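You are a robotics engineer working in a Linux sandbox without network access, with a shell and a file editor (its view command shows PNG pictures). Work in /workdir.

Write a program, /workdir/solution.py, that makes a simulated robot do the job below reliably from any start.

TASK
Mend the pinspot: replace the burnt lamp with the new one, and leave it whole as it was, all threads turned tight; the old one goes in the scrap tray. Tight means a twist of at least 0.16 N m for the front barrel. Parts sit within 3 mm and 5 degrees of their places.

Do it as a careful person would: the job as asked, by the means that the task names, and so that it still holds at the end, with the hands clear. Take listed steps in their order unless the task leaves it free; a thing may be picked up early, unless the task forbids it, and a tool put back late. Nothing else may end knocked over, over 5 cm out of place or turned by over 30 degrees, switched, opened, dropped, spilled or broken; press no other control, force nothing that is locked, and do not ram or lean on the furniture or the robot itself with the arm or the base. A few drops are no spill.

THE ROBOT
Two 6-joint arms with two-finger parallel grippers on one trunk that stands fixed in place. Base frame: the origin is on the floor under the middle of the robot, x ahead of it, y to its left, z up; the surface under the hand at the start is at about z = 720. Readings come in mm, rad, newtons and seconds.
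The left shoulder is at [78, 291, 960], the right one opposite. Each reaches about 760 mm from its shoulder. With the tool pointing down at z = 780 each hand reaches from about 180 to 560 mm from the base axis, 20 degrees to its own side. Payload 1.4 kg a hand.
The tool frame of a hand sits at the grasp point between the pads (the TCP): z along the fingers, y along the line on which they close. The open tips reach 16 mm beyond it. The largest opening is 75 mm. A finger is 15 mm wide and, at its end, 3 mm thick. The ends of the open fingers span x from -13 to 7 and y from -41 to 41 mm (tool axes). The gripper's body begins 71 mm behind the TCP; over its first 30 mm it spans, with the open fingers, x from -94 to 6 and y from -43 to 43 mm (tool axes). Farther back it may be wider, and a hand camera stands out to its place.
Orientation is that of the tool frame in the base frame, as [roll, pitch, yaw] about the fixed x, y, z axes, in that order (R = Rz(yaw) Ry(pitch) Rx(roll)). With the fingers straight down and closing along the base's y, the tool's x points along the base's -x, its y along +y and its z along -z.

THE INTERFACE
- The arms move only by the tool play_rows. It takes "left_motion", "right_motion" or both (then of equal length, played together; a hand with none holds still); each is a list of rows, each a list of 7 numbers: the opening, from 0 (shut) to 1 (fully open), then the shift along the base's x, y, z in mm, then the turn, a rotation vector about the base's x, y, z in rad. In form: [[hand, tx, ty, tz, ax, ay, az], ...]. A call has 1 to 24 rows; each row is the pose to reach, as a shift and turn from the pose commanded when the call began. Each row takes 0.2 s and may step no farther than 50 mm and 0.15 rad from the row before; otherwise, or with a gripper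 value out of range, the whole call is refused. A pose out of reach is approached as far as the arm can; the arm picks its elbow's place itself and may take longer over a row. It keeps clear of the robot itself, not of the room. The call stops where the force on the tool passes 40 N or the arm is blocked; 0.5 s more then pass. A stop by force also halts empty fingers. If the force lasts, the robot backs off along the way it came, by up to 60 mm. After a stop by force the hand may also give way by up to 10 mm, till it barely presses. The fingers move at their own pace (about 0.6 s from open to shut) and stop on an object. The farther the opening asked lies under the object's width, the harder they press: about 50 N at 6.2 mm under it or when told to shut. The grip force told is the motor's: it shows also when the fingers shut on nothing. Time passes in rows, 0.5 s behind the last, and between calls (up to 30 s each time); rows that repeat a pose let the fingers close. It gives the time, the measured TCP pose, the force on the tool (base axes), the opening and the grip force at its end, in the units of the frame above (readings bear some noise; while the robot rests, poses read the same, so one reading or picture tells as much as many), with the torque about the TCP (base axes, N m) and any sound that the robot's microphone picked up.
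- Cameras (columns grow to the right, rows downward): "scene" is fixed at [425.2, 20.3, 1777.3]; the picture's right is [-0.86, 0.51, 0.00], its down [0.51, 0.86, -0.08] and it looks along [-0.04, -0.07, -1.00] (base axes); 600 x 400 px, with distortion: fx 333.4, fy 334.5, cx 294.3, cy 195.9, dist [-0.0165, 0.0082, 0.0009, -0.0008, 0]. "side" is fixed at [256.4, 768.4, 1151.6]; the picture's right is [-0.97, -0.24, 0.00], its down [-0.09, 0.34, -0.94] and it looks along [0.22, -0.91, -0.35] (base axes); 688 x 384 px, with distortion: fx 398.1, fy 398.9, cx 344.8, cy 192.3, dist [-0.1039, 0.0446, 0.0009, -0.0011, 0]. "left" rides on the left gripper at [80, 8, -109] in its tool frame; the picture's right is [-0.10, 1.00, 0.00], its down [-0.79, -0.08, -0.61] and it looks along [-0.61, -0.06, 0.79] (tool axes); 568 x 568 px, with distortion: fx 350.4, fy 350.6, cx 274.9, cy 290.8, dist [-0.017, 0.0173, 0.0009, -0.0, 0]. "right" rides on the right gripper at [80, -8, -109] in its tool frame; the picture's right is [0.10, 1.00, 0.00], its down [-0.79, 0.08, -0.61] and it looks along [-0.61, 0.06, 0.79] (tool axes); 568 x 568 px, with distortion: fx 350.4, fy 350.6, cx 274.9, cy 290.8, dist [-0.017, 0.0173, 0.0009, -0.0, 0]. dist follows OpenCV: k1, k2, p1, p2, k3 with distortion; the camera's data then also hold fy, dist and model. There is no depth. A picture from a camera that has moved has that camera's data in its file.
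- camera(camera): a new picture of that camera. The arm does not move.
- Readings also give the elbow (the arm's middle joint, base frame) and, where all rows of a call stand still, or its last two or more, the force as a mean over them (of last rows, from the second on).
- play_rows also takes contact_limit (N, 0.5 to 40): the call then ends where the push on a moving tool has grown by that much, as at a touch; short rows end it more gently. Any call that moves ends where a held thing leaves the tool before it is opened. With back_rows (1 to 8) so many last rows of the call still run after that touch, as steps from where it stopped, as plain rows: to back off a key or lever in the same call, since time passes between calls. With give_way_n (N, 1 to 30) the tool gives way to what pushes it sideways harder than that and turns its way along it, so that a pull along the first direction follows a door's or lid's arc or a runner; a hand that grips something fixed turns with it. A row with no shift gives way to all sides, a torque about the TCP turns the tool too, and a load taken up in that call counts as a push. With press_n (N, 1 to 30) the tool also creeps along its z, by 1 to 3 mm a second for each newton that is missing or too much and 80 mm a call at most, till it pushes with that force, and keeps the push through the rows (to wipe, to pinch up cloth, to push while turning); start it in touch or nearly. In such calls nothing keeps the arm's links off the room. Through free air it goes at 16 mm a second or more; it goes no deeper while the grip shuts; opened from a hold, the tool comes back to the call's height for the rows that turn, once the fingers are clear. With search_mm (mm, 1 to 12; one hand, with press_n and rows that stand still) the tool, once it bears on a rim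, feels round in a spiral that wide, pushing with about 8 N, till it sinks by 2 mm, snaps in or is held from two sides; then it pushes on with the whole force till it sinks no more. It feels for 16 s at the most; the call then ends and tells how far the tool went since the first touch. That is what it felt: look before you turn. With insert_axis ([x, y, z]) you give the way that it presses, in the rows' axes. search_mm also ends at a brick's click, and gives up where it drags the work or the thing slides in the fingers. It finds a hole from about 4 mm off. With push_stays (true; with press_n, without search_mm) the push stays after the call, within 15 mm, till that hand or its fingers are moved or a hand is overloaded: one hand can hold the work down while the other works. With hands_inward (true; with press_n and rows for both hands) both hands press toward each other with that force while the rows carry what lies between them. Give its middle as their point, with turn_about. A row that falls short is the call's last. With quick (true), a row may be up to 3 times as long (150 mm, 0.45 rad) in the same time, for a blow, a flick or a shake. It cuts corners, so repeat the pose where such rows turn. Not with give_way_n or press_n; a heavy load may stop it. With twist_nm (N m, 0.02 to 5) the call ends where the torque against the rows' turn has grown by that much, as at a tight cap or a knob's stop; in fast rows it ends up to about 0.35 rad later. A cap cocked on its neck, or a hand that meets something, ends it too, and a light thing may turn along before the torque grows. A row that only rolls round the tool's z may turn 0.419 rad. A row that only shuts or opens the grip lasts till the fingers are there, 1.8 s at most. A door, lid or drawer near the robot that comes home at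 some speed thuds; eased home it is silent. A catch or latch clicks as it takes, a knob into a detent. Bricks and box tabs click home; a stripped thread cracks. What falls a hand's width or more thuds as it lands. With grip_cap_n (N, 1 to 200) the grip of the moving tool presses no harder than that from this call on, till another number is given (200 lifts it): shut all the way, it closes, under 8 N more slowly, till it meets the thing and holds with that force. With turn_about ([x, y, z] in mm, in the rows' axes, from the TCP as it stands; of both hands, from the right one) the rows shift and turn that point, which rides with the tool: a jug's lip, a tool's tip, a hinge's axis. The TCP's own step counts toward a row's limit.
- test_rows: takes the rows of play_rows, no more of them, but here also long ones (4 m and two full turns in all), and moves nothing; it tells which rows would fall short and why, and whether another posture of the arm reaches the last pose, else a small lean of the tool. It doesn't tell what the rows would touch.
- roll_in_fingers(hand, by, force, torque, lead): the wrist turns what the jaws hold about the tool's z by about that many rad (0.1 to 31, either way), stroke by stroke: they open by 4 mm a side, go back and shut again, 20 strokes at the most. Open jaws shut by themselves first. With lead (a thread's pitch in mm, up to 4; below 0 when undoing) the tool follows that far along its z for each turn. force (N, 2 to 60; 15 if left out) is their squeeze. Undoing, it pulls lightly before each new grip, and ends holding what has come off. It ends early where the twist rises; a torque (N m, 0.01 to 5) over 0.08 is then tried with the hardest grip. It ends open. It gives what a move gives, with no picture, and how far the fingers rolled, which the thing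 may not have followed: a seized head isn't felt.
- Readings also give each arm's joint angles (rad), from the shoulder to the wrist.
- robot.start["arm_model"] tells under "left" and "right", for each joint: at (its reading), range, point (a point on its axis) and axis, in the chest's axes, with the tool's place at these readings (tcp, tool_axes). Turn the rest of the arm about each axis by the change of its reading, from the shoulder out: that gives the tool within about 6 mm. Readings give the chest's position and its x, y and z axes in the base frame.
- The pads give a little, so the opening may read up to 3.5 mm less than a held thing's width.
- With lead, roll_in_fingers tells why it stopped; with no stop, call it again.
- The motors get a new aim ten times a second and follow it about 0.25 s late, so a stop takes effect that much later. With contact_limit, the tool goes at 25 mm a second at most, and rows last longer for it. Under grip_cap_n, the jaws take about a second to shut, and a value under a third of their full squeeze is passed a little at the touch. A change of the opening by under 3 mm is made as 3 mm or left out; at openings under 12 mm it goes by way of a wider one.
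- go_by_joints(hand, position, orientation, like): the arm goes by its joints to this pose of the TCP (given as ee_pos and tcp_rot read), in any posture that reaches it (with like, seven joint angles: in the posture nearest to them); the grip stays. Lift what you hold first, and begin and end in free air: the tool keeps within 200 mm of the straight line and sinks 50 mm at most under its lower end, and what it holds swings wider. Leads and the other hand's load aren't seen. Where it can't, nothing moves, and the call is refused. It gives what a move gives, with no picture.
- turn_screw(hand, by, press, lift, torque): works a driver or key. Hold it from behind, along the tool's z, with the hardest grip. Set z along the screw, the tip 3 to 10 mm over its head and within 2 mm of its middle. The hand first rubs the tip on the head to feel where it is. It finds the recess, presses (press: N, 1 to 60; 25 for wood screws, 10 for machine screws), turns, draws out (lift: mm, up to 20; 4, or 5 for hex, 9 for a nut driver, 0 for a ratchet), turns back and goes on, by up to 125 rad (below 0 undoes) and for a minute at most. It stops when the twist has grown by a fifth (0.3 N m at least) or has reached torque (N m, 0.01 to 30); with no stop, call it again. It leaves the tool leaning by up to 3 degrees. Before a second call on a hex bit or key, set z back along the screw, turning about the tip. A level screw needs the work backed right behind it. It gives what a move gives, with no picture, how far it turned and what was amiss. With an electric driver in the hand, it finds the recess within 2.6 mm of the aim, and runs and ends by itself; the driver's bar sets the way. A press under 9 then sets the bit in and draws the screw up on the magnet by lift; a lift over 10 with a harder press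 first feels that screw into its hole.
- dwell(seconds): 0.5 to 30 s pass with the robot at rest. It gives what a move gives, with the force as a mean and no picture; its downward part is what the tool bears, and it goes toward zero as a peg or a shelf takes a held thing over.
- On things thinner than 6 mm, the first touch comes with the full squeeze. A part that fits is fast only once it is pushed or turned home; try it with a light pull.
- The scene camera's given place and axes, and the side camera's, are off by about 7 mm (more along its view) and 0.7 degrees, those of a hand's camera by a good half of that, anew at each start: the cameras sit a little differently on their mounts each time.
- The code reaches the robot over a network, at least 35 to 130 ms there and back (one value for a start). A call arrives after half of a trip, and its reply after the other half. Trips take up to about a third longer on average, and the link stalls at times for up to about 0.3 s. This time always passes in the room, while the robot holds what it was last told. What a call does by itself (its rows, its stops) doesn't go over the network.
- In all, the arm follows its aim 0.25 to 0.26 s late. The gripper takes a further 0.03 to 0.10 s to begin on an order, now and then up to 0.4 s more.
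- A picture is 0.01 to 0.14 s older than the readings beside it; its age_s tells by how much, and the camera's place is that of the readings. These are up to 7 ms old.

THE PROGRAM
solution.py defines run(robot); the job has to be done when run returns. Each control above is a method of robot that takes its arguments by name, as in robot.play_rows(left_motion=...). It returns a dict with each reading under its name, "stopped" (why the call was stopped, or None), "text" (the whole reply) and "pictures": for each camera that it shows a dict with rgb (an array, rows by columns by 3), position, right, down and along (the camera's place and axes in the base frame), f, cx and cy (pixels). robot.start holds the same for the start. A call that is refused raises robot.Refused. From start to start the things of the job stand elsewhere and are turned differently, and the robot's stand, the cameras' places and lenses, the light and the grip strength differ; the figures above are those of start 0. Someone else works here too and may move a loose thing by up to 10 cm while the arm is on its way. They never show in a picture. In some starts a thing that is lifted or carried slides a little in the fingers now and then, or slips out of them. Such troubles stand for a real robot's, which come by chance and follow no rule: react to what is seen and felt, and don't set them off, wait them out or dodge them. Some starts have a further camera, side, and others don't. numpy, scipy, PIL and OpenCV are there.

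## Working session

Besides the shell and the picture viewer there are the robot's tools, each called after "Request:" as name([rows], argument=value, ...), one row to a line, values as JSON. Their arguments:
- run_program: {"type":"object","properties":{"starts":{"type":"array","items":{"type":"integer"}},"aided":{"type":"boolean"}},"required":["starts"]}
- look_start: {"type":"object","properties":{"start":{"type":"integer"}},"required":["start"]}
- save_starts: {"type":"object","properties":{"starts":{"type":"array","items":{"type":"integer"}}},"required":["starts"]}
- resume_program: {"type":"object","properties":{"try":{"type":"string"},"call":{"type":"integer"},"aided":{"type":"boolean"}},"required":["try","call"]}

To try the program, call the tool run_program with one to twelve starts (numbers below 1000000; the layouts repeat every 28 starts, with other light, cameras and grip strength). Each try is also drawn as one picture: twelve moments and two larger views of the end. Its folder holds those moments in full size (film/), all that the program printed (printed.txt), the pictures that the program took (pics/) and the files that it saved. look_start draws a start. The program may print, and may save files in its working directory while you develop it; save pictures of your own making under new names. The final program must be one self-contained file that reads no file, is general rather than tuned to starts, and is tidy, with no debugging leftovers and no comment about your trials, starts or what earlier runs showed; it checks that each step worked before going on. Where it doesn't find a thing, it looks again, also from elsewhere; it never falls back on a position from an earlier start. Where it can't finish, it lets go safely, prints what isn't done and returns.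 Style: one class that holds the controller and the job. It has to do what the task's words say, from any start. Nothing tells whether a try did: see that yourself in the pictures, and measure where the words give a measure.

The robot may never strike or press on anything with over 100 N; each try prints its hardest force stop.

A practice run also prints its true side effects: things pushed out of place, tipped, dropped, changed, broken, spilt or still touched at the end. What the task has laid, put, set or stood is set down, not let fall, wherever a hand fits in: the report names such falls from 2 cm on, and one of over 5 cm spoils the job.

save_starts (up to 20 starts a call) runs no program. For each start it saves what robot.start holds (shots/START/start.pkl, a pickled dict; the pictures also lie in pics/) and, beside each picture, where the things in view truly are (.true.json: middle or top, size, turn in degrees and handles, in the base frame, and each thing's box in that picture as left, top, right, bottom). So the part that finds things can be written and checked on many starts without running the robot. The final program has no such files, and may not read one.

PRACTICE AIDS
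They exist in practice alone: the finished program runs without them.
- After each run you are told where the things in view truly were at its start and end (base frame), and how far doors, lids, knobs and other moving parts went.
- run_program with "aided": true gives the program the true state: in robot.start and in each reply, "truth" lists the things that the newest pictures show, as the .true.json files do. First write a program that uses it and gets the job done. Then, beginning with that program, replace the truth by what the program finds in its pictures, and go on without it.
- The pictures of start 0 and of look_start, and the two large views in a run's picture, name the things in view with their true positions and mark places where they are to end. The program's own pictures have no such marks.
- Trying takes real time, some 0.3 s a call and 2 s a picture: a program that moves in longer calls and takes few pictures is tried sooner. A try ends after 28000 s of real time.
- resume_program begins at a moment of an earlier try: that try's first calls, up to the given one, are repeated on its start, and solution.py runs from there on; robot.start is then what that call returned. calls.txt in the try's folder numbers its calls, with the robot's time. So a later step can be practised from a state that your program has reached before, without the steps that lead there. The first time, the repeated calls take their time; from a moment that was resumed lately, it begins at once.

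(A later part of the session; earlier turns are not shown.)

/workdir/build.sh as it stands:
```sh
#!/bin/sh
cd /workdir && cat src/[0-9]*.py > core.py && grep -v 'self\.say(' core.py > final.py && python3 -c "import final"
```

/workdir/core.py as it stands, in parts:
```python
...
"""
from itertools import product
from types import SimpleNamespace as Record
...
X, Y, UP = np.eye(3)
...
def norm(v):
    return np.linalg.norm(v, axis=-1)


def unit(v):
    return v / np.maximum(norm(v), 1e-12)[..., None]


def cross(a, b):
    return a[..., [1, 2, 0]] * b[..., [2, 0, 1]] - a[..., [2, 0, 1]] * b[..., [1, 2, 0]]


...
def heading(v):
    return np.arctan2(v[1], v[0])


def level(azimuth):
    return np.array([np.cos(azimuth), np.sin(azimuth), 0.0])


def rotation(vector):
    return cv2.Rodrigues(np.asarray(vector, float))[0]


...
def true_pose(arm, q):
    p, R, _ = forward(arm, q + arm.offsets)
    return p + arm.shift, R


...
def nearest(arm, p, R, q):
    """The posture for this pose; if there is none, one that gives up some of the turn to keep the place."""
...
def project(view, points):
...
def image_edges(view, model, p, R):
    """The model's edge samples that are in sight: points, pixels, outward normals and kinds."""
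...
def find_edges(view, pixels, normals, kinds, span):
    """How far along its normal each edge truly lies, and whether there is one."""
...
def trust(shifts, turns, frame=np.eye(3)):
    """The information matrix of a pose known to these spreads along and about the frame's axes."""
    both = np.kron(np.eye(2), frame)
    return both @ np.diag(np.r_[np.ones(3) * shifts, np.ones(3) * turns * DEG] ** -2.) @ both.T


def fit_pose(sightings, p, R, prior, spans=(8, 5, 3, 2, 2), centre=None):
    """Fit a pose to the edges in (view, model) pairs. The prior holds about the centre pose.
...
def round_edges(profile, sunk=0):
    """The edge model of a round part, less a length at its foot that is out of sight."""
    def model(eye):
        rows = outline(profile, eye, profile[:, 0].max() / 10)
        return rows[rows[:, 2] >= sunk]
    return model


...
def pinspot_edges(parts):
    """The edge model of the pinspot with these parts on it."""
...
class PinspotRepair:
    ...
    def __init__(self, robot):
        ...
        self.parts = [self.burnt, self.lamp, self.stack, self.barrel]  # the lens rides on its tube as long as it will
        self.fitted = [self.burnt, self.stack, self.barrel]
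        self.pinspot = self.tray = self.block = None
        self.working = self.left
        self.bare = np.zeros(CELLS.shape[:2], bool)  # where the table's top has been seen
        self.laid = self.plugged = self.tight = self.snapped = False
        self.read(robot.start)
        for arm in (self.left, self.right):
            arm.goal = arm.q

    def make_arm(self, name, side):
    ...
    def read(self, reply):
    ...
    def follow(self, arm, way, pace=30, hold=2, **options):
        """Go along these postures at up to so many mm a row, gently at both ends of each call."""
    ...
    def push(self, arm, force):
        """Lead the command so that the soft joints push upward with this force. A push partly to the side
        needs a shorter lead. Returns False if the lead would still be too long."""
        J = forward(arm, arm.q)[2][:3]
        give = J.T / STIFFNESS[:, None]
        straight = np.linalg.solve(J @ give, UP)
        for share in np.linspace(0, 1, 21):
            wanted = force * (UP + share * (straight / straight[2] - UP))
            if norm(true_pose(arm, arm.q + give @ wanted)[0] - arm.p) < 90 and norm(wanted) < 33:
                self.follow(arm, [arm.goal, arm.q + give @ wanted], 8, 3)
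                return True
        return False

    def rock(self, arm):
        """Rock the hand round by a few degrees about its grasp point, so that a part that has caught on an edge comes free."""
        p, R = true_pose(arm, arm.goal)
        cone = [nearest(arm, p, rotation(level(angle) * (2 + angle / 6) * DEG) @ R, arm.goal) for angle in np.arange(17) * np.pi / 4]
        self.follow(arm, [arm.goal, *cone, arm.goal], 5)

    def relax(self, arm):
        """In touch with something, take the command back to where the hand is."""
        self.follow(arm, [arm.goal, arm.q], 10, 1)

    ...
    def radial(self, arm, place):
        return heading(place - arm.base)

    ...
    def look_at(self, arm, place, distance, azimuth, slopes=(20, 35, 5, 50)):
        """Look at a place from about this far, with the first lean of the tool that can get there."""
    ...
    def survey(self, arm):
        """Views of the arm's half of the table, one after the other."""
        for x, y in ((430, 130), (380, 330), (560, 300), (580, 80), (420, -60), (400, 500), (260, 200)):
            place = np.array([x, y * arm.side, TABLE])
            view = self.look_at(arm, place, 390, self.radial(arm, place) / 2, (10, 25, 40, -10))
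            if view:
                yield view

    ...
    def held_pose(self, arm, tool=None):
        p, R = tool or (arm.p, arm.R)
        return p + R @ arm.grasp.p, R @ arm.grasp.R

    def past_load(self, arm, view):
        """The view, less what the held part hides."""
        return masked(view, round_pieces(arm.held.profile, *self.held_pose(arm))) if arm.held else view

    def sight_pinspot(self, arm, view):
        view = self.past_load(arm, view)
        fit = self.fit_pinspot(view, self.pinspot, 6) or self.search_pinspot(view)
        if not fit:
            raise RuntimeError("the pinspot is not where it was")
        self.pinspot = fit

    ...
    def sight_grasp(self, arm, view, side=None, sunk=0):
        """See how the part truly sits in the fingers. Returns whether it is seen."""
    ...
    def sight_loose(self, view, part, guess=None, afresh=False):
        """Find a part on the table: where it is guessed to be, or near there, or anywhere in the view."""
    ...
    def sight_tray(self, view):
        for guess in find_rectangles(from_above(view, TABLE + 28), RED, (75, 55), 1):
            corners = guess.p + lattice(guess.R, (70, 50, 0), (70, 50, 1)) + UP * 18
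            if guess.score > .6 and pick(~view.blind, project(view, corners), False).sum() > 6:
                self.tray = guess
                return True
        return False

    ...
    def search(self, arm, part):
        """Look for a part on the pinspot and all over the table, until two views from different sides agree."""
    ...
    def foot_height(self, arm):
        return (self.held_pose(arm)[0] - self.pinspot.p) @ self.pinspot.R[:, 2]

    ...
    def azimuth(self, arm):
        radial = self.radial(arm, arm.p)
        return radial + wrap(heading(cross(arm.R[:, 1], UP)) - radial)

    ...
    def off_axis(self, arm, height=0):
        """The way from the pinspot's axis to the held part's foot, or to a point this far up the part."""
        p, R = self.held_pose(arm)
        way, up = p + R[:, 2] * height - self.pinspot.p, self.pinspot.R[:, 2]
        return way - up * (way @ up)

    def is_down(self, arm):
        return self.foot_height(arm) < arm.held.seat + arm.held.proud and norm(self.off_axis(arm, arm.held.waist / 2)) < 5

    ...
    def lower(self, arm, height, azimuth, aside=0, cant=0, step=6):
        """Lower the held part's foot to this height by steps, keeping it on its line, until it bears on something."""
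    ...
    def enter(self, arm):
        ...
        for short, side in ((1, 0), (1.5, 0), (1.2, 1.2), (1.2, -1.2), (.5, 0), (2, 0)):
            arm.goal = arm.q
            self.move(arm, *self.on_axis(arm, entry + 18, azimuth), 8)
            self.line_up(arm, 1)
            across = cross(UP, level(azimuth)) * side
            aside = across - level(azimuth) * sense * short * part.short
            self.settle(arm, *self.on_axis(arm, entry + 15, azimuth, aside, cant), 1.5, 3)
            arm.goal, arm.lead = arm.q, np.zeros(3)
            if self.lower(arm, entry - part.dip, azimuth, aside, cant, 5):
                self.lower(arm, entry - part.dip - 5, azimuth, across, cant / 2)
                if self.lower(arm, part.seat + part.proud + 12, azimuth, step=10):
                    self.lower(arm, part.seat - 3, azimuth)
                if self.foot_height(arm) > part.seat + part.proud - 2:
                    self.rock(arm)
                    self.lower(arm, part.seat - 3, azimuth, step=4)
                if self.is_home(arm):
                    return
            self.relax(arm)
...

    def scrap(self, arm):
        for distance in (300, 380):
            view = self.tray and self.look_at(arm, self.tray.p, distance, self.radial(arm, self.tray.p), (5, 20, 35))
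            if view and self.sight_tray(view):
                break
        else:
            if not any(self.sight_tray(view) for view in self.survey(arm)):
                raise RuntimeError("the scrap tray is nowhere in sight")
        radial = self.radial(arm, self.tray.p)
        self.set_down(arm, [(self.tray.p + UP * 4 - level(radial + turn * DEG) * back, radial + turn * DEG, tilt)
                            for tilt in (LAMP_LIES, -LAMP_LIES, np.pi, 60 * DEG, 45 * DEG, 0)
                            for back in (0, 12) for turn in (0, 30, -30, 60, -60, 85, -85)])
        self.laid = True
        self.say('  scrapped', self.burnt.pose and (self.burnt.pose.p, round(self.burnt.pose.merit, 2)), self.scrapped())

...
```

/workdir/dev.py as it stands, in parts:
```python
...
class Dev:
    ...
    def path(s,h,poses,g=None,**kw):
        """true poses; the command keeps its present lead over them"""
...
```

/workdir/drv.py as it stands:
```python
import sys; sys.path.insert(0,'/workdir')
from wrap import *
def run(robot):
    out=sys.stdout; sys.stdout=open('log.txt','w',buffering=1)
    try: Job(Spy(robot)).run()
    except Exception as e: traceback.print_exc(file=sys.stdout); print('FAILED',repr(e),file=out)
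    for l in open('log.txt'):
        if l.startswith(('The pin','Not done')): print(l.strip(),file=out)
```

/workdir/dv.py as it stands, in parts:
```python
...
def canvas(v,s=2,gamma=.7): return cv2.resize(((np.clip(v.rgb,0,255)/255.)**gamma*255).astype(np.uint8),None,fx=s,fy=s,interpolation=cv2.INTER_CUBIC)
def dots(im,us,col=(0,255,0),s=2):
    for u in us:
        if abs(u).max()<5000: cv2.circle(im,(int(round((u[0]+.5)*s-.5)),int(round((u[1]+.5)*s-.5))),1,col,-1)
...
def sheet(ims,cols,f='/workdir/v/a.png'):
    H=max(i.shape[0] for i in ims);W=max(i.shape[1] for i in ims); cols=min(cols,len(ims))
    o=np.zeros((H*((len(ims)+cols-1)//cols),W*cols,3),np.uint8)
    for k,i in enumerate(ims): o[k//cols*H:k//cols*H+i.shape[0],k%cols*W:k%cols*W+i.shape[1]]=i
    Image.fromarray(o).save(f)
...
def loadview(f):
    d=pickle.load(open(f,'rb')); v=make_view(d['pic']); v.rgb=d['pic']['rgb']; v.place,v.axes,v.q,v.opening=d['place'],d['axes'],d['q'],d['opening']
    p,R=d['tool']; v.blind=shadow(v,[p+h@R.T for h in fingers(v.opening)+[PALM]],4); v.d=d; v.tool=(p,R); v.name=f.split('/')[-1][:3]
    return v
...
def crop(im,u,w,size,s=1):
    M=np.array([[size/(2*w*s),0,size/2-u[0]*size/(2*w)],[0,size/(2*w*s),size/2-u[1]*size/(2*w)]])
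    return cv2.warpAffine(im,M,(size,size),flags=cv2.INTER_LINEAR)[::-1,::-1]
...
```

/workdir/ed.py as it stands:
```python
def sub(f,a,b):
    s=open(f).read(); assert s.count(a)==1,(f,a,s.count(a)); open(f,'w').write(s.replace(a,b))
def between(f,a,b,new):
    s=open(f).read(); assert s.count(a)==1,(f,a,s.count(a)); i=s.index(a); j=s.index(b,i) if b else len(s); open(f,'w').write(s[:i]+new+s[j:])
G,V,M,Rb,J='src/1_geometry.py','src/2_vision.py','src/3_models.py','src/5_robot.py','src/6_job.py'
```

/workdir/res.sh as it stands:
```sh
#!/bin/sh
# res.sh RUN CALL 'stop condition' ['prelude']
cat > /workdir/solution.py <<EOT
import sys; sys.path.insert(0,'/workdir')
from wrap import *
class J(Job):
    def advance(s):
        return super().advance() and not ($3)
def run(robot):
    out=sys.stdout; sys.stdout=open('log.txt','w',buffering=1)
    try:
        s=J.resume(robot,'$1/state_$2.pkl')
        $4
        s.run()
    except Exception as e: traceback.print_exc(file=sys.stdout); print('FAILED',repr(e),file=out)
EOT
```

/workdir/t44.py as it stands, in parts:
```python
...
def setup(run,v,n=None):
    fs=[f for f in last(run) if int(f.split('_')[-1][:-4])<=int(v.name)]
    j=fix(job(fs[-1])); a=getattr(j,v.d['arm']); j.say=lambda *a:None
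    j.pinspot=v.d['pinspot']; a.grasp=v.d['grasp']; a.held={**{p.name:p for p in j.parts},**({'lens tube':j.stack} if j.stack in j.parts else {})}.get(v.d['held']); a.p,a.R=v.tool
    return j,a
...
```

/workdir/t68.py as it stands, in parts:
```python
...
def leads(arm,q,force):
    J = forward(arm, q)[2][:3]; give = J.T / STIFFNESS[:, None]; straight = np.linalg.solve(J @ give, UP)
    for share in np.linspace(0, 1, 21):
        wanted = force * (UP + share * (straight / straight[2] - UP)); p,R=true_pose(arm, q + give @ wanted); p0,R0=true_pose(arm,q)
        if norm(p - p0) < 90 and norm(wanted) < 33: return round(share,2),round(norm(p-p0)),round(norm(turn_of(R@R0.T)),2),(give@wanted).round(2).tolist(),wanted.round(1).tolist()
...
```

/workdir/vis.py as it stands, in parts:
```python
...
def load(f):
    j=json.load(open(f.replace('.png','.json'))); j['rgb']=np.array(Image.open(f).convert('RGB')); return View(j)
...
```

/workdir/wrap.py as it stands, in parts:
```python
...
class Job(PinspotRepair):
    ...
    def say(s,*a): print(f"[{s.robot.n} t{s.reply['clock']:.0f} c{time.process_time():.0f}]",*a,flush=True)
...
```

```bash
cd /workdir; cat > t69.py <<'E'
from t44 import *
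import sys
for run in sys.argv[1:]:
  log=open(f'runs/{run}/log.txt').read()
  for n,est in re.findall(r'\[(\d+) t\d+ c\d+\]   line up \[(.*?)\]',log):
    f=f'runs/{run}/views/{int(n)-1:03d}.pkl'
    d=pickle.load(open(f,'rb')) if os.path.exists(f) else None
    if not d or d['held']!='new lamp': continue
    g=re.search(r'\[%s t\d+ c\d+\]   grasp \S+ \[(.*?)\] \[(.*?)\]'%n,log); ax=unit(np.array(g[2].split(),float)); 
    R=d['tool'][1]; up=R@ax; T=d['truth']; foot=np.array(est.split(),float)
    if foot[2]<80: continue
    e=(foot+up*23.35-UP*38)-(np.array(T['new lamp']['centre'])-T['pinspot body']['centre']); az=heading(cross(R[:,1],UP))
    print(run[9:],n,'h',round(foot[2]-75.6),'err',e@rotation(UP*az),'tilt',round(np.arccos(up[2])/DEG,1),T['new lamp']['tilt'],'az',round(az/DEG))
E
python3 t69.py 056_start47 056_start45 056_start49; awk '/^\[313/,/^\[400/' runs/056_start45/log.txt | head -0;  awk '/held \[.new lamp/{f=1} /state \[.new lamp/{f=0} f' runs/056_start45/log.txt | grep "lower\|line up" | cut -c1-110 | head -40
```

```text
47 243 h 39 err [0.8 2.2 0.1] tilt 1.1 0 az -45
47 246 h 17 err [ 0.8  1.3 -0.3] tilt 0.4 1 az -45
47 258 h 28 err [0.7 1.7 0. ] tilt 0.5 1 az -44
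47 271 h 27 err [ 0.6  1.6 -0.8] tilt 1.3 1 az -45
47 283 h 27 err [ 0.3  1.5 -0.4] tilt 1.2 1 az -45
47 296 h 25 err [ 0.5  1.8 -0.7] tilt 0.8 1 az -44
47 311 h 29 err [1.  1.4 0.2] tilt 1.2 1 az -45
47 354 h 37 err [ 0.8  2.2 -0.2] tilt 0.5 2 az -44
47 357 h 20 err [ 0.2  1.4 -0.5] tilt 0.9 2 az -44
47 369 h 25 err [ 0.4  1.5 -0.2] tilt 0.4 1 az -45
47 382 h 26 err [ 0.3  1.3 -0.8] tilt 0.5 1 az -44
47 395 h 26 err [ 0.9  1.3 -0.2] tilt 0.9 1 az -45
47 411 h 25 err [0.7 1.9 0.1] tilt 1.3 1 az -44
45 253 h 38 err [-0.3 -0.6  0.3] tilt 0.7 2 az -31
45 256 h 16 err [ 0.8 -0.8 -1.3] tilt 2.9 2 az -31
45 273 h 10 err [-0.7 -0.1  0.1] tilt 3.6 1 az -31
45 284 h 11 err [-2.1  0.   0.6] tilt 8.6 4 az -31
49 239 h 39 err [ 0.9  0.9 -0.9] tilt 1.4 1 az -33
49 242 h 17 err [-2.4 -0.2 -0.5] tilt 8.4 0 az -32
49 262 h 22 err [1.2 0.5 0.2] tilt 21.6 22 az -32
[253 t527 c20]   line up [  0.3   1.4 114. ] pin 0.78 83 [508.8  25.2 720.4] [ 0.3 -0.2]
[256 t530 c21]   line up [ 0.1  0.2 91.4] pin 0.81 94 [508.3  24.9 720.8] [ 0.4 -0.3]
[258 t534 c21]     lower 10.4 lag 1.2 drift [-0.6 -0.1] [ 0.6  1.3 -0.2]
[259 t535 c21]     lower 6.0 lag 1.8 drift [0.6 0.3] [0.2 0.1 0.7]
[260 t537 c21]     lower 1.6 lag 2.4 drift [0.1 0.5] [ 0.4 -0.4  0.8]
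[261 t538 c21]     lower -1.8 lag 4.0 drift [ 0.3 -0.2] [0.5 0.3 0.1]
[262 t540 c21]     lower -9.6 lag 1.1 drift [-1.  -0.1] [-0.7  0.6  0. ]
[263 t543 c21]     lower -15.0 lag 1.8 drift [-0.7 -0.2] [-0.8 -0.2  3. ]
[264 t544 c21]     lower -15.8 lag 7.1 drift [-0.4 -0.2] [-2.2  0.8  5.7]
[267 t546 c21]   line up [-6.8  3.7 63.7] pin 0.81 96 [508.1  25.1 720.6] [ 0.4 -0.2]
[273 t555 c21]   line up [ 1.3 -1.8 85.8] pin 0.82 91 [509.3  26.  721.3] [ 0.1 -0.1]
[276 t561 c21]     lower 11.4 lag 0.8 drift [0.2 0.8] [-1.4  0.4  0.2]
[277 t562 c21]     lower 6.2 lag 0.6 drift [1.  0.3] [0.5 0.5 0.2]
[278 t564 c21]     lower 1.9 lag 1.3 drift [0.5 0.2] [ 0.  -0.7  1. ]
[279 t566 c21]     lower 0.2 lag 4.6 drift [ 0.7 -0.3] [-1.7  1.4  2.3]
[280 t567 c21]     lower -0.1 lag 9.3 drift [ 0.8 -0.5] [-2.7  0.   5.7]
[284 t571 c22]   line up [ 2.1  0.1 86.5] pin 0.76 86 [508.2  25.2 721.2] [ 0.5 -0.2]
[287 t578 c22]     lower 10.9 lag 1.8 drift [ 0.3 -0. ] [-0.3  0.3  0.8]
[288 t579 c22]     lower 7.0 lag 2.9 drift [0.5 0. ] [0.2 0.5 0.7]
[289 t581 c22]     lower 1.3 lag 2.2 drift [ 0.2 -0.4] [ 0.2 -0.3  0.4]
[290 t582 c22]     lower -3.4 lag 2.5 drift [ 1.2 -0.7] [ 0.4 -1.   0.9]
[291 t584 c22]     lower -7.4 lag 4.5 drift [-1.  -0.6] [-0.2 -0.8  2.6]
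[292 t586 c22]     lower -7.8 lag 10.1 drift [-0.9 -0.1] [-3.2  1.7  5.5]
[293 t588 c22]     lower -14.2 lag 9.8 drift [-0.3  0.2] [-3.2  2.5  6.3]
[294 t590 c22]     lower -14.8 lag 15.2 drift [-0.3  0.6] [-6.5  3.1  9.3]
[297 t591 c22]   line up [ 2.8 -2.3 62.7] pin 0.84 97 [508.5  25.3 720.5] [ 0.4 -0.2]
```

```bash
cd /workdir; cat > solution.py <<'E'
import sys; sys.path.insert(0,'/workdir')
import numpy as np
def run(robot):
    s=robot.start; print(s['text'][:1200])
    for k in range(2):
        r=robot.dwell(seconds=1); print({k:r[k] for k in r if k.endswith(('ee_pos','_force'))},[t['centre'] for t in r.get('truth') or [] if t['name']=='pinspot body'])
E
```

```text
(no output)
```

Request:
resume_program(try="runs/056_start43", call=206, aided=true)

```text
start 43: the program ran to its end; ended at 443 s after 2 calls; force stops 0; side effects: ps burnt is still touched; picture: runs/057_start43/film.png
truly, at the start (base frame, mm): amber filter lens middle [505.0, 30.0, 848.0], turned -90.0 degrees; new lamp middle [525.0, 167.0, 734.0], turned 132.0 degrees; front barrel middle [505.0, 30.0, 826.0], turned -90.0 degrees; scrap tray top [471.0, -205.0, 724.0], turned -105.0 degrees; scrap tray middle [471.0, -205.0, 736.0], turned -105.0 degrees; pinspot body middle [505.0, 30.0, 758.0], turned -90.0 degrees
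truly, at the end (base frame, mm): lens tube middle [465.0, -372.0, 747.0], turned -140.0 degrees; amber filter lens middle [466.0, -372.0, 778.0], turned -139.0 degrees; new lamp middle [525.0, 167.0, 734.0], turned 132.0 degrees; front barrel middle [375.0, -66.0, 766.0], turned -41.0 degrees; burnt lamp middle [505.0, 30.0, 804.0], turned -90.0 degrees; scrap tray top [471.0, -205.0, 724.0], turned -105.0 degrees; pinspot body middle [505.0, 30.0, 758.0], turned -90.0 degrees; scrap tray middle [471.0, -205.0, 736.0], turned -105.0 degrees; pinspot leaflet middle [784.0, -25.0, 853.0], turned -83.0 degrees; lamp block middle [653.0, 306.0, 729.0], turned -121.0 degrees
clock: 439.5
left_ee_pos: [470.9, 67.7, 757.4]
left_tcp_rot: [2.286, -0.021, 0.73]
left_force: [0.1, 0.6, 0.5]
left_mean force: [-1.17, 0.59, 10.25]
left_ft_torque: [-0.04, -0.12, 0.0]
left_opening: 0.0
left_grip_force: 41.4
left_joint angles: [0.525, 0.75, 0.0, 2.293, -0.733, 1.349, -1.798]
left_elbow: [233.1, 200.0, 1152.8]
right_ee_pos: [504.8, 38.1, 829.9]
right_tcp_rot: [-3.138, 0.641, -2.149]
right_force: [0.1, 0.3, 0.1]
right_mean force: [-0.68, -0.91, -9.72]
right_ft_torque: [-0.03, 0.02, -0.04]
right_opening: 33.2
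right_grip_force: 33.7
right_joint angles: [0.607, 0.85, 0.0, 1.299, 0.387, 1.349, -0.314]
right_elbow: [239.1, -174.9, 1134.0]
right joints allow a turn about the tool's z of: [2.443, -0.698]
chest position: [-0.1, -0.2, 959.8]
chest axes: [[1.0, 0.0, 0.0], [0.0, 1.0, 0.0], [0.0, 0.0, 1.0]]
stops so far: 1
stopped in row 10 (right hand): the arm was blocked; the commanded pose is now the measured one
{'left_ee_pos': [469.1, 68.8, 754.5], 'left_force': [-0.1, 1.4, 0.5], 'left_grip_force': 41.2, 'right_ee_pos': [504.8, 38.2, 830.1], 'right_force': [0.0, 1.1, 0.0], 'right_grip_force': 34.1} [[505.0, 30.0, 758.0]]
{'left_ee_pos': [469.0, 68.8, 754.5], 'left_force': [-0.6, -0.1, 0.5], 'left_grip_force': 40.9, 'right_ee_pos': [504.8, 38.2, 830.1], 'right_force': [0.2, 0.1, 0.2], 'right_grip_force': 33.8} [[505.0, 30.0, 758.0]]
```

```bash
cd /workdir; python3 - <<'E'
from ed import *
sub(Rb,'''            arm.goal = arm.q
            if "twist_nm"''','''            self.left.goal, self.right.goal = self.left.q, self.right.q
            if "twist_nm"''')
sub(Rb,'''        for share in np.linspace(0, 1, 21):
            wanted''','''        for lead, share in product((80, 90), np.linspace(0, 1, 21)):
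            wanted''')
sub(Rb,'- arm.p) < 90 and norm(wanted) < 33','- arm.p) < lead and norm(wanted) < 33')
sub(J,'''            if self.lower(arm, entry - part.dip, azimuth, aside, cant, 5):
''','''            if not self.lower(arm, entry - part.dip, azimuth, aside, cant, 5) and self.foot_height(arm) > entry - part.dip - 3:
                self.rock(arm)
                self.say('    rocked', round(self.foot_height(arm) - entry, 1))
                self.lower(arm, entry - part.dip, azimuth, aside, cant, 3)
            if self.foot_height(arm) < entry - part.dip and norm(self.off_axis(arm) - aside) < 6:
''')
sub(J,'norm(self.off_axis(arm, arm.held.waist / 2)) < 5','norm(self.off_axis(arm, arm.held.waist / 2)) < 7')
E
./build.sh; ./res.sh 056_start47 237 's.lamp in s.fitted'
```

```text
(no output)
```

Request:
resume_program(try="runs/056_start47", call=237, aided=true)

```text
start 47: the program ran to its end; ended at 649 s after 93 calls; force stops 0; side effects: none; picture: runs/058_start47/film.png
truly, at the start (base frame, mm): amber filter lens middle [505.0, -120.0, 848.0], turned -90.0 degrees; new lamp middle [439.0, 115.0, 734.0], turned -162.0 degrees; front barrel middle [505.0, -120.0, 826.0], turned -90.0 degrees; scrap tray top [448.0, -441.0, 724.0], turned -113.0 degrees; pinspot body middle [505.0, -120.0, 758.0], turned -90.0 degrees; scrap tray middle [448.0, -441.0, 736.0], turned -113.0 degrees; pinspot leaflet middle [740.0, -201.0, 853.0], turned -79.0 degrees
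truly, at the end (base frame, mm): amber filter lens middle [378.0, -238.0, 778.0], turned -102.0 degrees; new lamp middle [505.0, -120.0, 805.0], turned 95.0 degrees; front barrel middle [481.0, -276.0, 766.0], turned -92.0 degrees; burnt lamp middle [453.0, -442.0, 737.0], turned 164.0 degrees; scrap tray top [452.0, -440.0, 724.0], turned -112.0 degrees; pinspot body middle [505.0, -120.0, 758.0], turned -90.0 degrees; pinspot leaflet middle [740.0, -201.0, 853.0], turned -79.0 degrees; lamp block middle [676.0, 95.0, 729.0], turned -119.0 degrees; scrap tray middle [452.0, -440.0, 736.0], turned -112.0 degrees
```

```bash
cd /workdir; grep -v "side\|grasp" runs/058_start47/log.txt | cut -c1-110 | head -70
```

```text
[243 t501 c2]   line up [  0.7   5.5 115.2] pin 0.83 95 [ 495.5 -128.6  721.2] [ 0.3 -0.1]
[246 t504 c2]   line up [ 0.4  0.4 89.4] pin 0.9 104 [ 495.  -128.5  721.6] [ 0.3 -0.2]
[249 t510 c2]     lower 13.6 lag 3.1 drift [ 0.2 -1.4] [ 1.8 -1.4 -0.6]
[250 t512 c2]     lower 13.6 lag 8.1 drift [ 0.5 -0.6] [ 0.7 -0.1  0.5]
[251 t514 c2]     lower 9.9 lag 9.4 drift [-0.4 -0.3] [ 0.6 -0.6  0.3]
[252 t515 c2]     lower 3.8 lag 8.3 drift [-1.   0.1] [-0.3  0.5  1.1]
[253 t517 c2]     lower 1.0 lag 10.5 drift [ 1.1 -0. ] [-1.8  1.2  0.4]
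[254 t518 c2]     lower 1.0 lag 11.5 drift [1.1 0.4] [-0.9 -0.5  1.2]
[255 t519 c2]     lower 0.9 lag 12.4 drift [1.1 0.3] [0.4 0.3 1.5]
[256 t520 c2]     lower 0.8 lag 13.3 drift [1.2 0.1] [ 0.6 -0.2 -0.2]
[257 t522 c2]     lower 0.3 lag 17.8 drift [3.1 0.1] [-0.9  1.3  1.9]
[258 t523 c2]     lower 0.4 lag 22.9 drift [4.2 0.8] [0.2 0.5 2.5]
[259 t528 c2]     rocked 0.6
[260 t530 c2]     lower 0.5 lag 25.9 drift [6.2 1.3] [-0.8 -0.2  1.9]
[264 t535 c3]   line up [  0.3  -2.8 102.2] pin 0.89 102 [ 496.1 -127.2  721.2] [ 0.4 -0.1]
[267 t542 c3]     lower 17.1 lag 6.2 drift [1.5 0.2] [-1.3  0.8  0.8]
[268 t543 c3]     lower 17.0 lag 11.2 drift [ 2.3 -0.2] [0.2 0.8 0.7]
[269 t545 c3]     lower 11.5 lag 10.7 drift [0.5 0.1] [0.6 0.  1.1]
[270 t546 c3]     lower 5.7 lag 9.8 drift [ 0.6 -0. ] [-0.1 -0.2  0.2]
[271 t548 c3]     lower 1.9 lag 11.0 drift [0.7 0.2] [ 0.2  0.1 -0.1]
[272 t549 c3]     lower -0.2 lag 13.9 drift [1. 1.] [-0.8  0.9  1.4]
[273 t551 c3]     lower 0.8 lag 19.9 drift [3.9 0.4] [-0.8  0.9  2.6]
[274 t556 c3]     rocked 1.5
[275 t557 c3]     lower 1.4 lag 23.4 drift [6.9 0.6] [ 0.2 -1.4  1.3]
[279 t563 c3]   line up [  2.6  -0.8 101.6] pin 0.83 95 [ 496.1 -127.5  721.5] [ 0.4 -0.1]
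[283 t570 c3]     lower 20.6 lag 8.8 drift [ 3.5 -0.2] [-1.3  2.   0. ]
[284 t572 c3]     lower 16.3 lag 9.5 drift [ 1.1 -0.3] [ 0.2 -0.3  0.7]
[285 t573 c3]     lower 10.7 lag 8.9 drift [-0.1 -0.9] [ 1.2  0.4 -0.1]
[286 t575 c3]     lower 4.1 lag 7.4 drift [-0.7  0.5] [-1.3  0.8  0.1]
[287 t576 c3]     lower -1.5 lag 6.7 drift [ 0.5 -0.6] [-1.6  2.   0.5]
[288 t578 c3]     lower -1.8 lag 11.4 drift [ 0.4 -0.2] [-1.3  2.2  3.7]
[289 t583 c3]     rocked 0.5
[290 t584 c3]     lower 0.6 lag 16.8 drift [6.2 0.9] [-0.6 -0.3  2.2]
[294 t589 c4]   line up [  3.9  -1.3 100.2] pin 0.81 94 [ 495.1 -128.2  721.4] [ 0.4 -0.1]
[297 t595 c4]     lower 14.8 lag 5.8 drift [0.4 0.3] [ 0.   0.1 -0.3]
[298 t597 c4]     lower 14.5 lag 10.6 drift [1.6 0.1] [ 0.  -0.4 -0.7]
[299 t599 c4]     lower 9.0 lag 10.0 drift [1.5 0.1] [-0.1  0.1  0.8]
[300 t600 c4]     lower 5.6 lag 11.7 drift [1.2 0.1] [0.2 0.1 1.5]
[301 t602 c4]     lower 3.7 lag 10.8 drift [-0.1  0.2] [0.3 0.6 0.3]
[302 t603 c4]     lower 1.1 lag 13.1 drift [0.9 0.7] [-0.3 -0.3  1.9]
[303 t604 c4]     lower 1.1 lag 14.2 drift [ 1.1 -0.1] [0.  0.1 0.5]
[304 t606 c4]     lower 1.2 lag 15.2 drift [ 1.5 -0.2] [0.3 0.2 1. ]
[305 t607 c4]     lower 0.8 lag 19.9 drift [ 2.7 -0. ] [-0.2  0.8  1.3]
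[306 t609 c4]     lower 1.1 lag 25.2 drift [ 5.  -0.3] [0.2 0.6 2.3]
[307 t614 c4]     rocked 0.5
[308 t615 c4]     lower 0.2 lag 27.3 drift [5.8 2.4] [-0.8  1.9  2.8]
[312 t620 c4]   line up [  1.2  -3.  102.8] pin 0.91 104 [ 496.2 -127.3  721.4] [ 0.4 -0.1]
[315 t627 c4]     lower 16.1 lag 5.6 drift [0.5 0.3] [ 0.8 -0.4  0.4]
[316 t628 c4]     lower 16.7 lag 11.1 drift [2.2 0.1] [0.2 0.  1.1]
[317 t630 c4]     lower 11.0 lag 10.4 drift [ 1.4 -0.4] [ 0.5 -0.4  1.2]
[318 t632 c4]     lower 5.7 lag 10.1 drift [0.5 0.3] [-0.5 -0.4  0.1]
[319 t633 c4]     lower -0.0 lag 9.4 drift [0.  0.2] [-1.2  0.1  0.6]
[320 t635 c4]     lower -1.6 lag 12.8 drift [1.2 0.8] [-0.3 -0.3  0.1]
[321 t636 c4]     lower -6.3 lag 13.1 drift [1.  0.2] [-0.5 -0.2  0.9]
[322 t638 c4]     lower -11.7 lag 13.7 drift [ 1.9 -0.4] [-2.2  1.5  0.3]
[323 t641 c4]     lower -14.6 lag 16.8 drift [ 1.4 -0.4] [-2.5  3.   0.9]
[324 t642 c4]     lower -15.0 lag 22.4 drift [1.6 0.4] [-2.5  2.4  3.4]
[327 t644 c5]   line up [ 3.  -2.2 60.8] pin 0.88 101 [ 496.3 -127.5  723. ] [ 0.3 -0.2]
[330 t649 c5] state ['new lamp'] held [None, None] scrapped True tight False
The pinspot is mended.
```

```bash
cd /workdir; cat > t70.py <<'E'
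from t44 import *
import sys
ims=[]
for arg in sys.argv[1:]:
    run,n=arg.split(':'); v=loadview(f'runs/{run}/views/{int(n):03d}.pkl'); j,a=setup(run,v); a.opening=v.opening
    j.sight_pinspot(a,v); j.sight_grasp(a,v); p,R=j.held_pose(a); P=j.pinspot; w=j.past_load(a,v)
    f=fit_pose([(w,round_edges(SOCKET))],P.p,P.R,trust([3,3,1],[.05,.05,.05]),(4,3,2,2)); A=rotation(UP*j.azimuth(a))
    print(arg,'socket alone',(f.p-P.p)@A,round(f.score,2),f.count,'tilt',P.R[:,2]@A/DEG)
    im=canvas(v,4)
    for vv,m,pp,RR in ((w,pinspot_edges([]),P.p,P.R),(v,round_edges(LAMP),p,R)):
        _,u,nn,k=image_edges(vv,m,pp,RR); d,ok=find_edges(vv,u,nn,k,2); ok&=abs(d)<1; dots(im,u[ok],(0,255,0),4); dots(im,u[~ok],(255,0,0),4)
    c=project(v,P.p+UP*85)*4; ims.append(crop(im,c,100,600,1) if 0 else im[int(c[1])-300:int(c[1])+300,int(c[0])-300:int(c[0])+300][::-1,::-1])
sheet(ims,2)
E
python3 t70.py 056_start47:245 056_start47:282
```

```text
056_start47:245 socket alone [-0.1  0.   0.1] 0.77 65 tilt [ 0.3  0.  57.3]
056_start47:282 socket alone [ 0. -0.  0.] 0.83 70 tilt [ 0.3  0.2 57.3]
```

View /workdir/v/a.png

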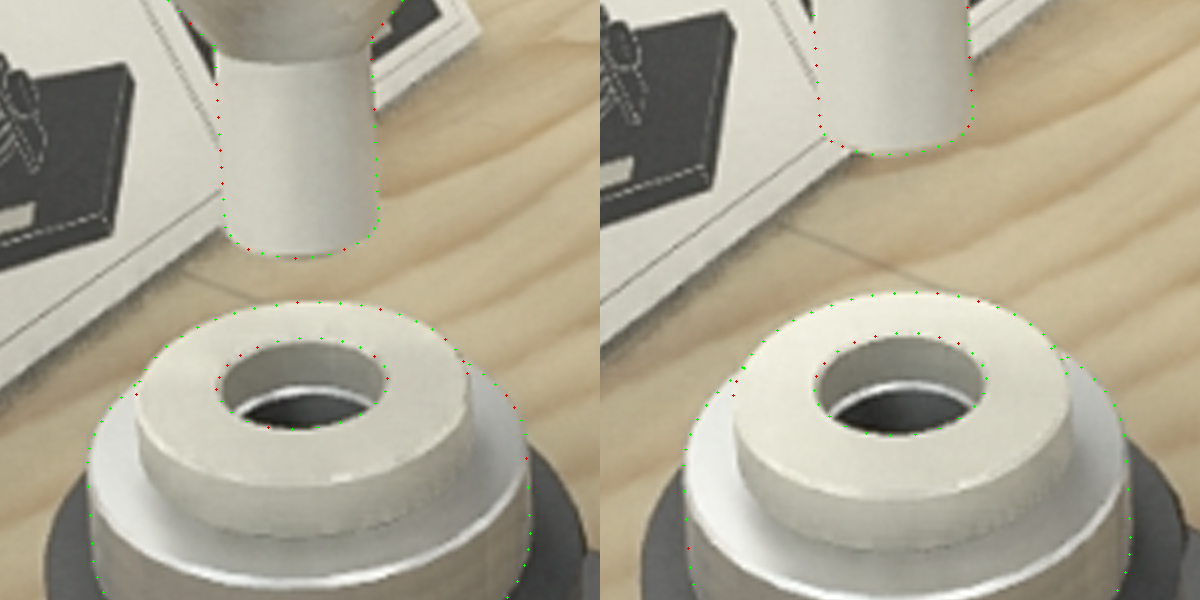

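```bash
cd /workdir; python3 - <<'E'
from ed import *
sub(Rb,'''    def relax(self, arm):''','''    def zigzag(self, arm, way):
        """Slide the hand along a level way, swaying from side to side, so that a part that rests on a rim finds the opening."""
        (p, R), across = true_pose(arm, arm.goal), cross(UP, unit(way))
        corners = [p + way * step / 6 + across * 2.5 * (-1) ** step * (step < 6) for step in range(1, 7)]
        self.follow(arm, [arm.goal] + [nearest(arm, corner, R, arm.goal) for corner in corners], 3)

    def relax(self, arm):''')
between(J,'''            if not self.lower(arm, entry - part.dip, azimuth, aside, cant, 5) and''','''                self.lower(arm, entry - part.dip - 5''','''            if not self.lower(arm, entry - part.dip, azimuth, aside, cant, 5) and self.foot_height(arm) > entry - part.dip:
                self.zigzag(arm, level(azimuth) * sense * 4 - self.off_axis(arm))
                self.say('    zigzag', sense, round(self.foot_height(arm) - entry, 1), (self.off_axis(arm) @ rotation(UP * azimuth))[:2])
            if self.foot_height(arm) < entry - part.dip and norm(self.off_axis(arm) - aside) < 6:
''')
E
./build.sh; ./res.sh 056_start47 237 's.lamp in s.fitted'
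```

```text
(no output)
```

Request:
resume_program(try="runs/056_start47", call=237, aided=true)

```text
start 47: the program ran to its end; ended at 557 s after 40 calls; force stops 0; side effects: none; picture: runs/059_start47/film.png
truly, at the start (base frame, mm): amber filter lens middle [505.0, -120.0, 848.0], turned -90.0 degrees; new lamp middle [439.0, 115.0, 734.0], turned -162.0 degrees; front barrel middle [505.0, -120.0, 826.0], turned -90.0 degrees; scrap tray top [448.0, -441.0, 724.0], turned -113.0 degrees; pinspot body middle [505.0, -120.0, 758.0], turned -90.0 degrees; scrap tray middle [448.0, -441.0, 736.0], turned -113.0 degrees; pinspot leaflet middle [740.0, -201.0, 853.0], turned -79.0 degrees
truly, at the end (base frame, mm): lens tube middle [377.0, -237.0, 747.0], turned -102.0 degrees; amber filter lens middle [378.0, -238.0, 778.0], turned -102.0 degrees; new lamp middle [505.0, -120.0, 805.0], turned 97.0 degrees; front barrel middle [481.0, -276.0, 766.0], turned -92.0 degrees; burnt lamp middle [453.0, -442.0, 737.0], turned 164.0 degrees; scrap tray top [452.0, -440.0, 724.0], turned -112.0 degrees; pinspot body middle [505.0, -120.0, 758.0], turned -90.0 degrees; pinspot leaflet middle [740.0, -201.0, 853.0], turned -79.0 degrees; lamp block middle [676.0, 95.0, 729.0], turned -119.0 degrees; scrap tray middle [452.0, -440.0, 736.0], turned -112.0 degrees
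```

```bash
cd /workdir; grep -v "side\|grasp" runs/059_start47/log.txt | cut -c1-110 | head -50
```

```text
[243 t501 c2]   line up [  0.6   6.1 114.3] pin 0.85 98 [ 495.6 -128.6  721.2] [ 0.3 -0.1]
[246 t504 c2]   line up [-0.1 -0.9 90.6] pin 0.89 104 [ 495.1 -128.2  721.6] [ 0.3 -0.2]
[249 t510 c2]     lower 13.6 lag 4.1 drift [ 0.5 -0.2] [ 1.6 -0.3 -0.2]
[250 t512 c2]     lower 14.1 lag 9.5 drift [ 1.4 -0.5] [-0.2  0.3  0.6]
[251 t513 c2]     lower 10.4 lag 10.8 drift [-0.3  0. ] [-0.4  0.2  1.5]
[252 t515 c2]     lower 5.4 lag 10.8 drift [-0.7  0.4] [-0.6  0.   0.9]
[253 t516 c2]     lower 0.2 lag 10.6 drift [ 0.2 -0.4] [-1.7  1.5  0.4]
[254 t518 c2]     lower -0.3 lag 15.2 drift [2.7 1. ] [-1.   1.8  2.4]
[255 t522 c2]     zigzag -1 -3.0 [1.  0.7]
[259 t526 c3]   line up [  0.8  -2.4 101.2] pin 0.85 98 [ 495.5 -127.9  721.3] [ 0.4 -0.1]
[262 t532 c3]     lower 14.3 lag 4.3 drift [ 1.  -0.2] [ 0.1 -1.   0.4]
[263 t534 c3]     lower 13.5 lag 8.5 drift [ 1.3 -0.1] [ 0.7 -0.4  0. ]
[264 t536 c3]     lower 10.1 lag 10.1 drift [ 1.1 -0.3] [ 0.2 -0.6  1.2]
[265 t537 c3]     lower 4.6 lag 9.6 drift [-0.3  0.7] [ 0.  -0.4  0.3]
[266 t539 c3]     lower 0.0 lag 10.0 drift [-0.5  0.6] [-3.4  1.6  1.2]
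[267 t540 c3]     lower -1.5 lag 13.5 drift [-0.2  0.6] [-2.4  2.9  3.6]
[268 t544 c3]     zigzag -1 -3.4 [1.4 0.5]
[269 t546 c3]     lower -10.9 lag 10.1 drift [ 1.7 -0.1] [-2.5  2.4  0.2]
[270 t548 c3]     lower -14.2 lag 12.7 drift [ 1.5 -0.4] [-2.3  1.8  0.8]
[271 t550 c3]     lower -14.6 lag 18.3 drift [ 1.5 -0.2] [-2.3  3.   2.2]
[274 t552 c3]   line up [ 2. -0. 61.] pin 0.89 104 [ 495.8 -127.4  722.4] [ 0.4 -0.2]
[277 t557 c3] state ['new lamp'] held [None, None] scrapped True tight False
The pinspot is mended.
```

```bash
cd /workdir; python3 - <<'E'
from ed import *
sub(J,'if self.foot_height(arm) < entry - part.dip and norm(self.off_axis(arm) - aside) < 6:','if self.foot_height(arm) < entry - part.dip + 1.5 and norm(self.off_axis(arm) - aside) < 6:')
between(J,'    def scrap(self, arm):','        radial = self.radial(arm, self.tray.p)','''    def review_tray(self, arm):
        """Look where the scrap tray stands now. Returns the view."""
        near = (self.look_at(arm, self.tray.p, distance, self.radial(arm, self.tray.p), (5, 20, 35)) for distance in (300, 380) if self.tray)
        for view in chain(near, self.survey(arm)):
            if view and self.sight_tray(view):
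                return view
        raise RuntimeError("the scrap tray is nowhere in sight")

    def scrap(self, arm):
        self.review_tray(arm)
''')
sub(J,'''        self.laid = True
        self.say('  scrapped\'''','''        self.laid = True
        self.burnt.pose = self.sight_loose(self.review_tray(arm), self.burnt, self.burnt.pose) or self.burnt.pose
        self.say('  scrapped\'''')
sub(G,'from itertools import product','from itertools import chain, product')
E
./build.sh; cp drv.py solution.py
```

```text
(no output)
```

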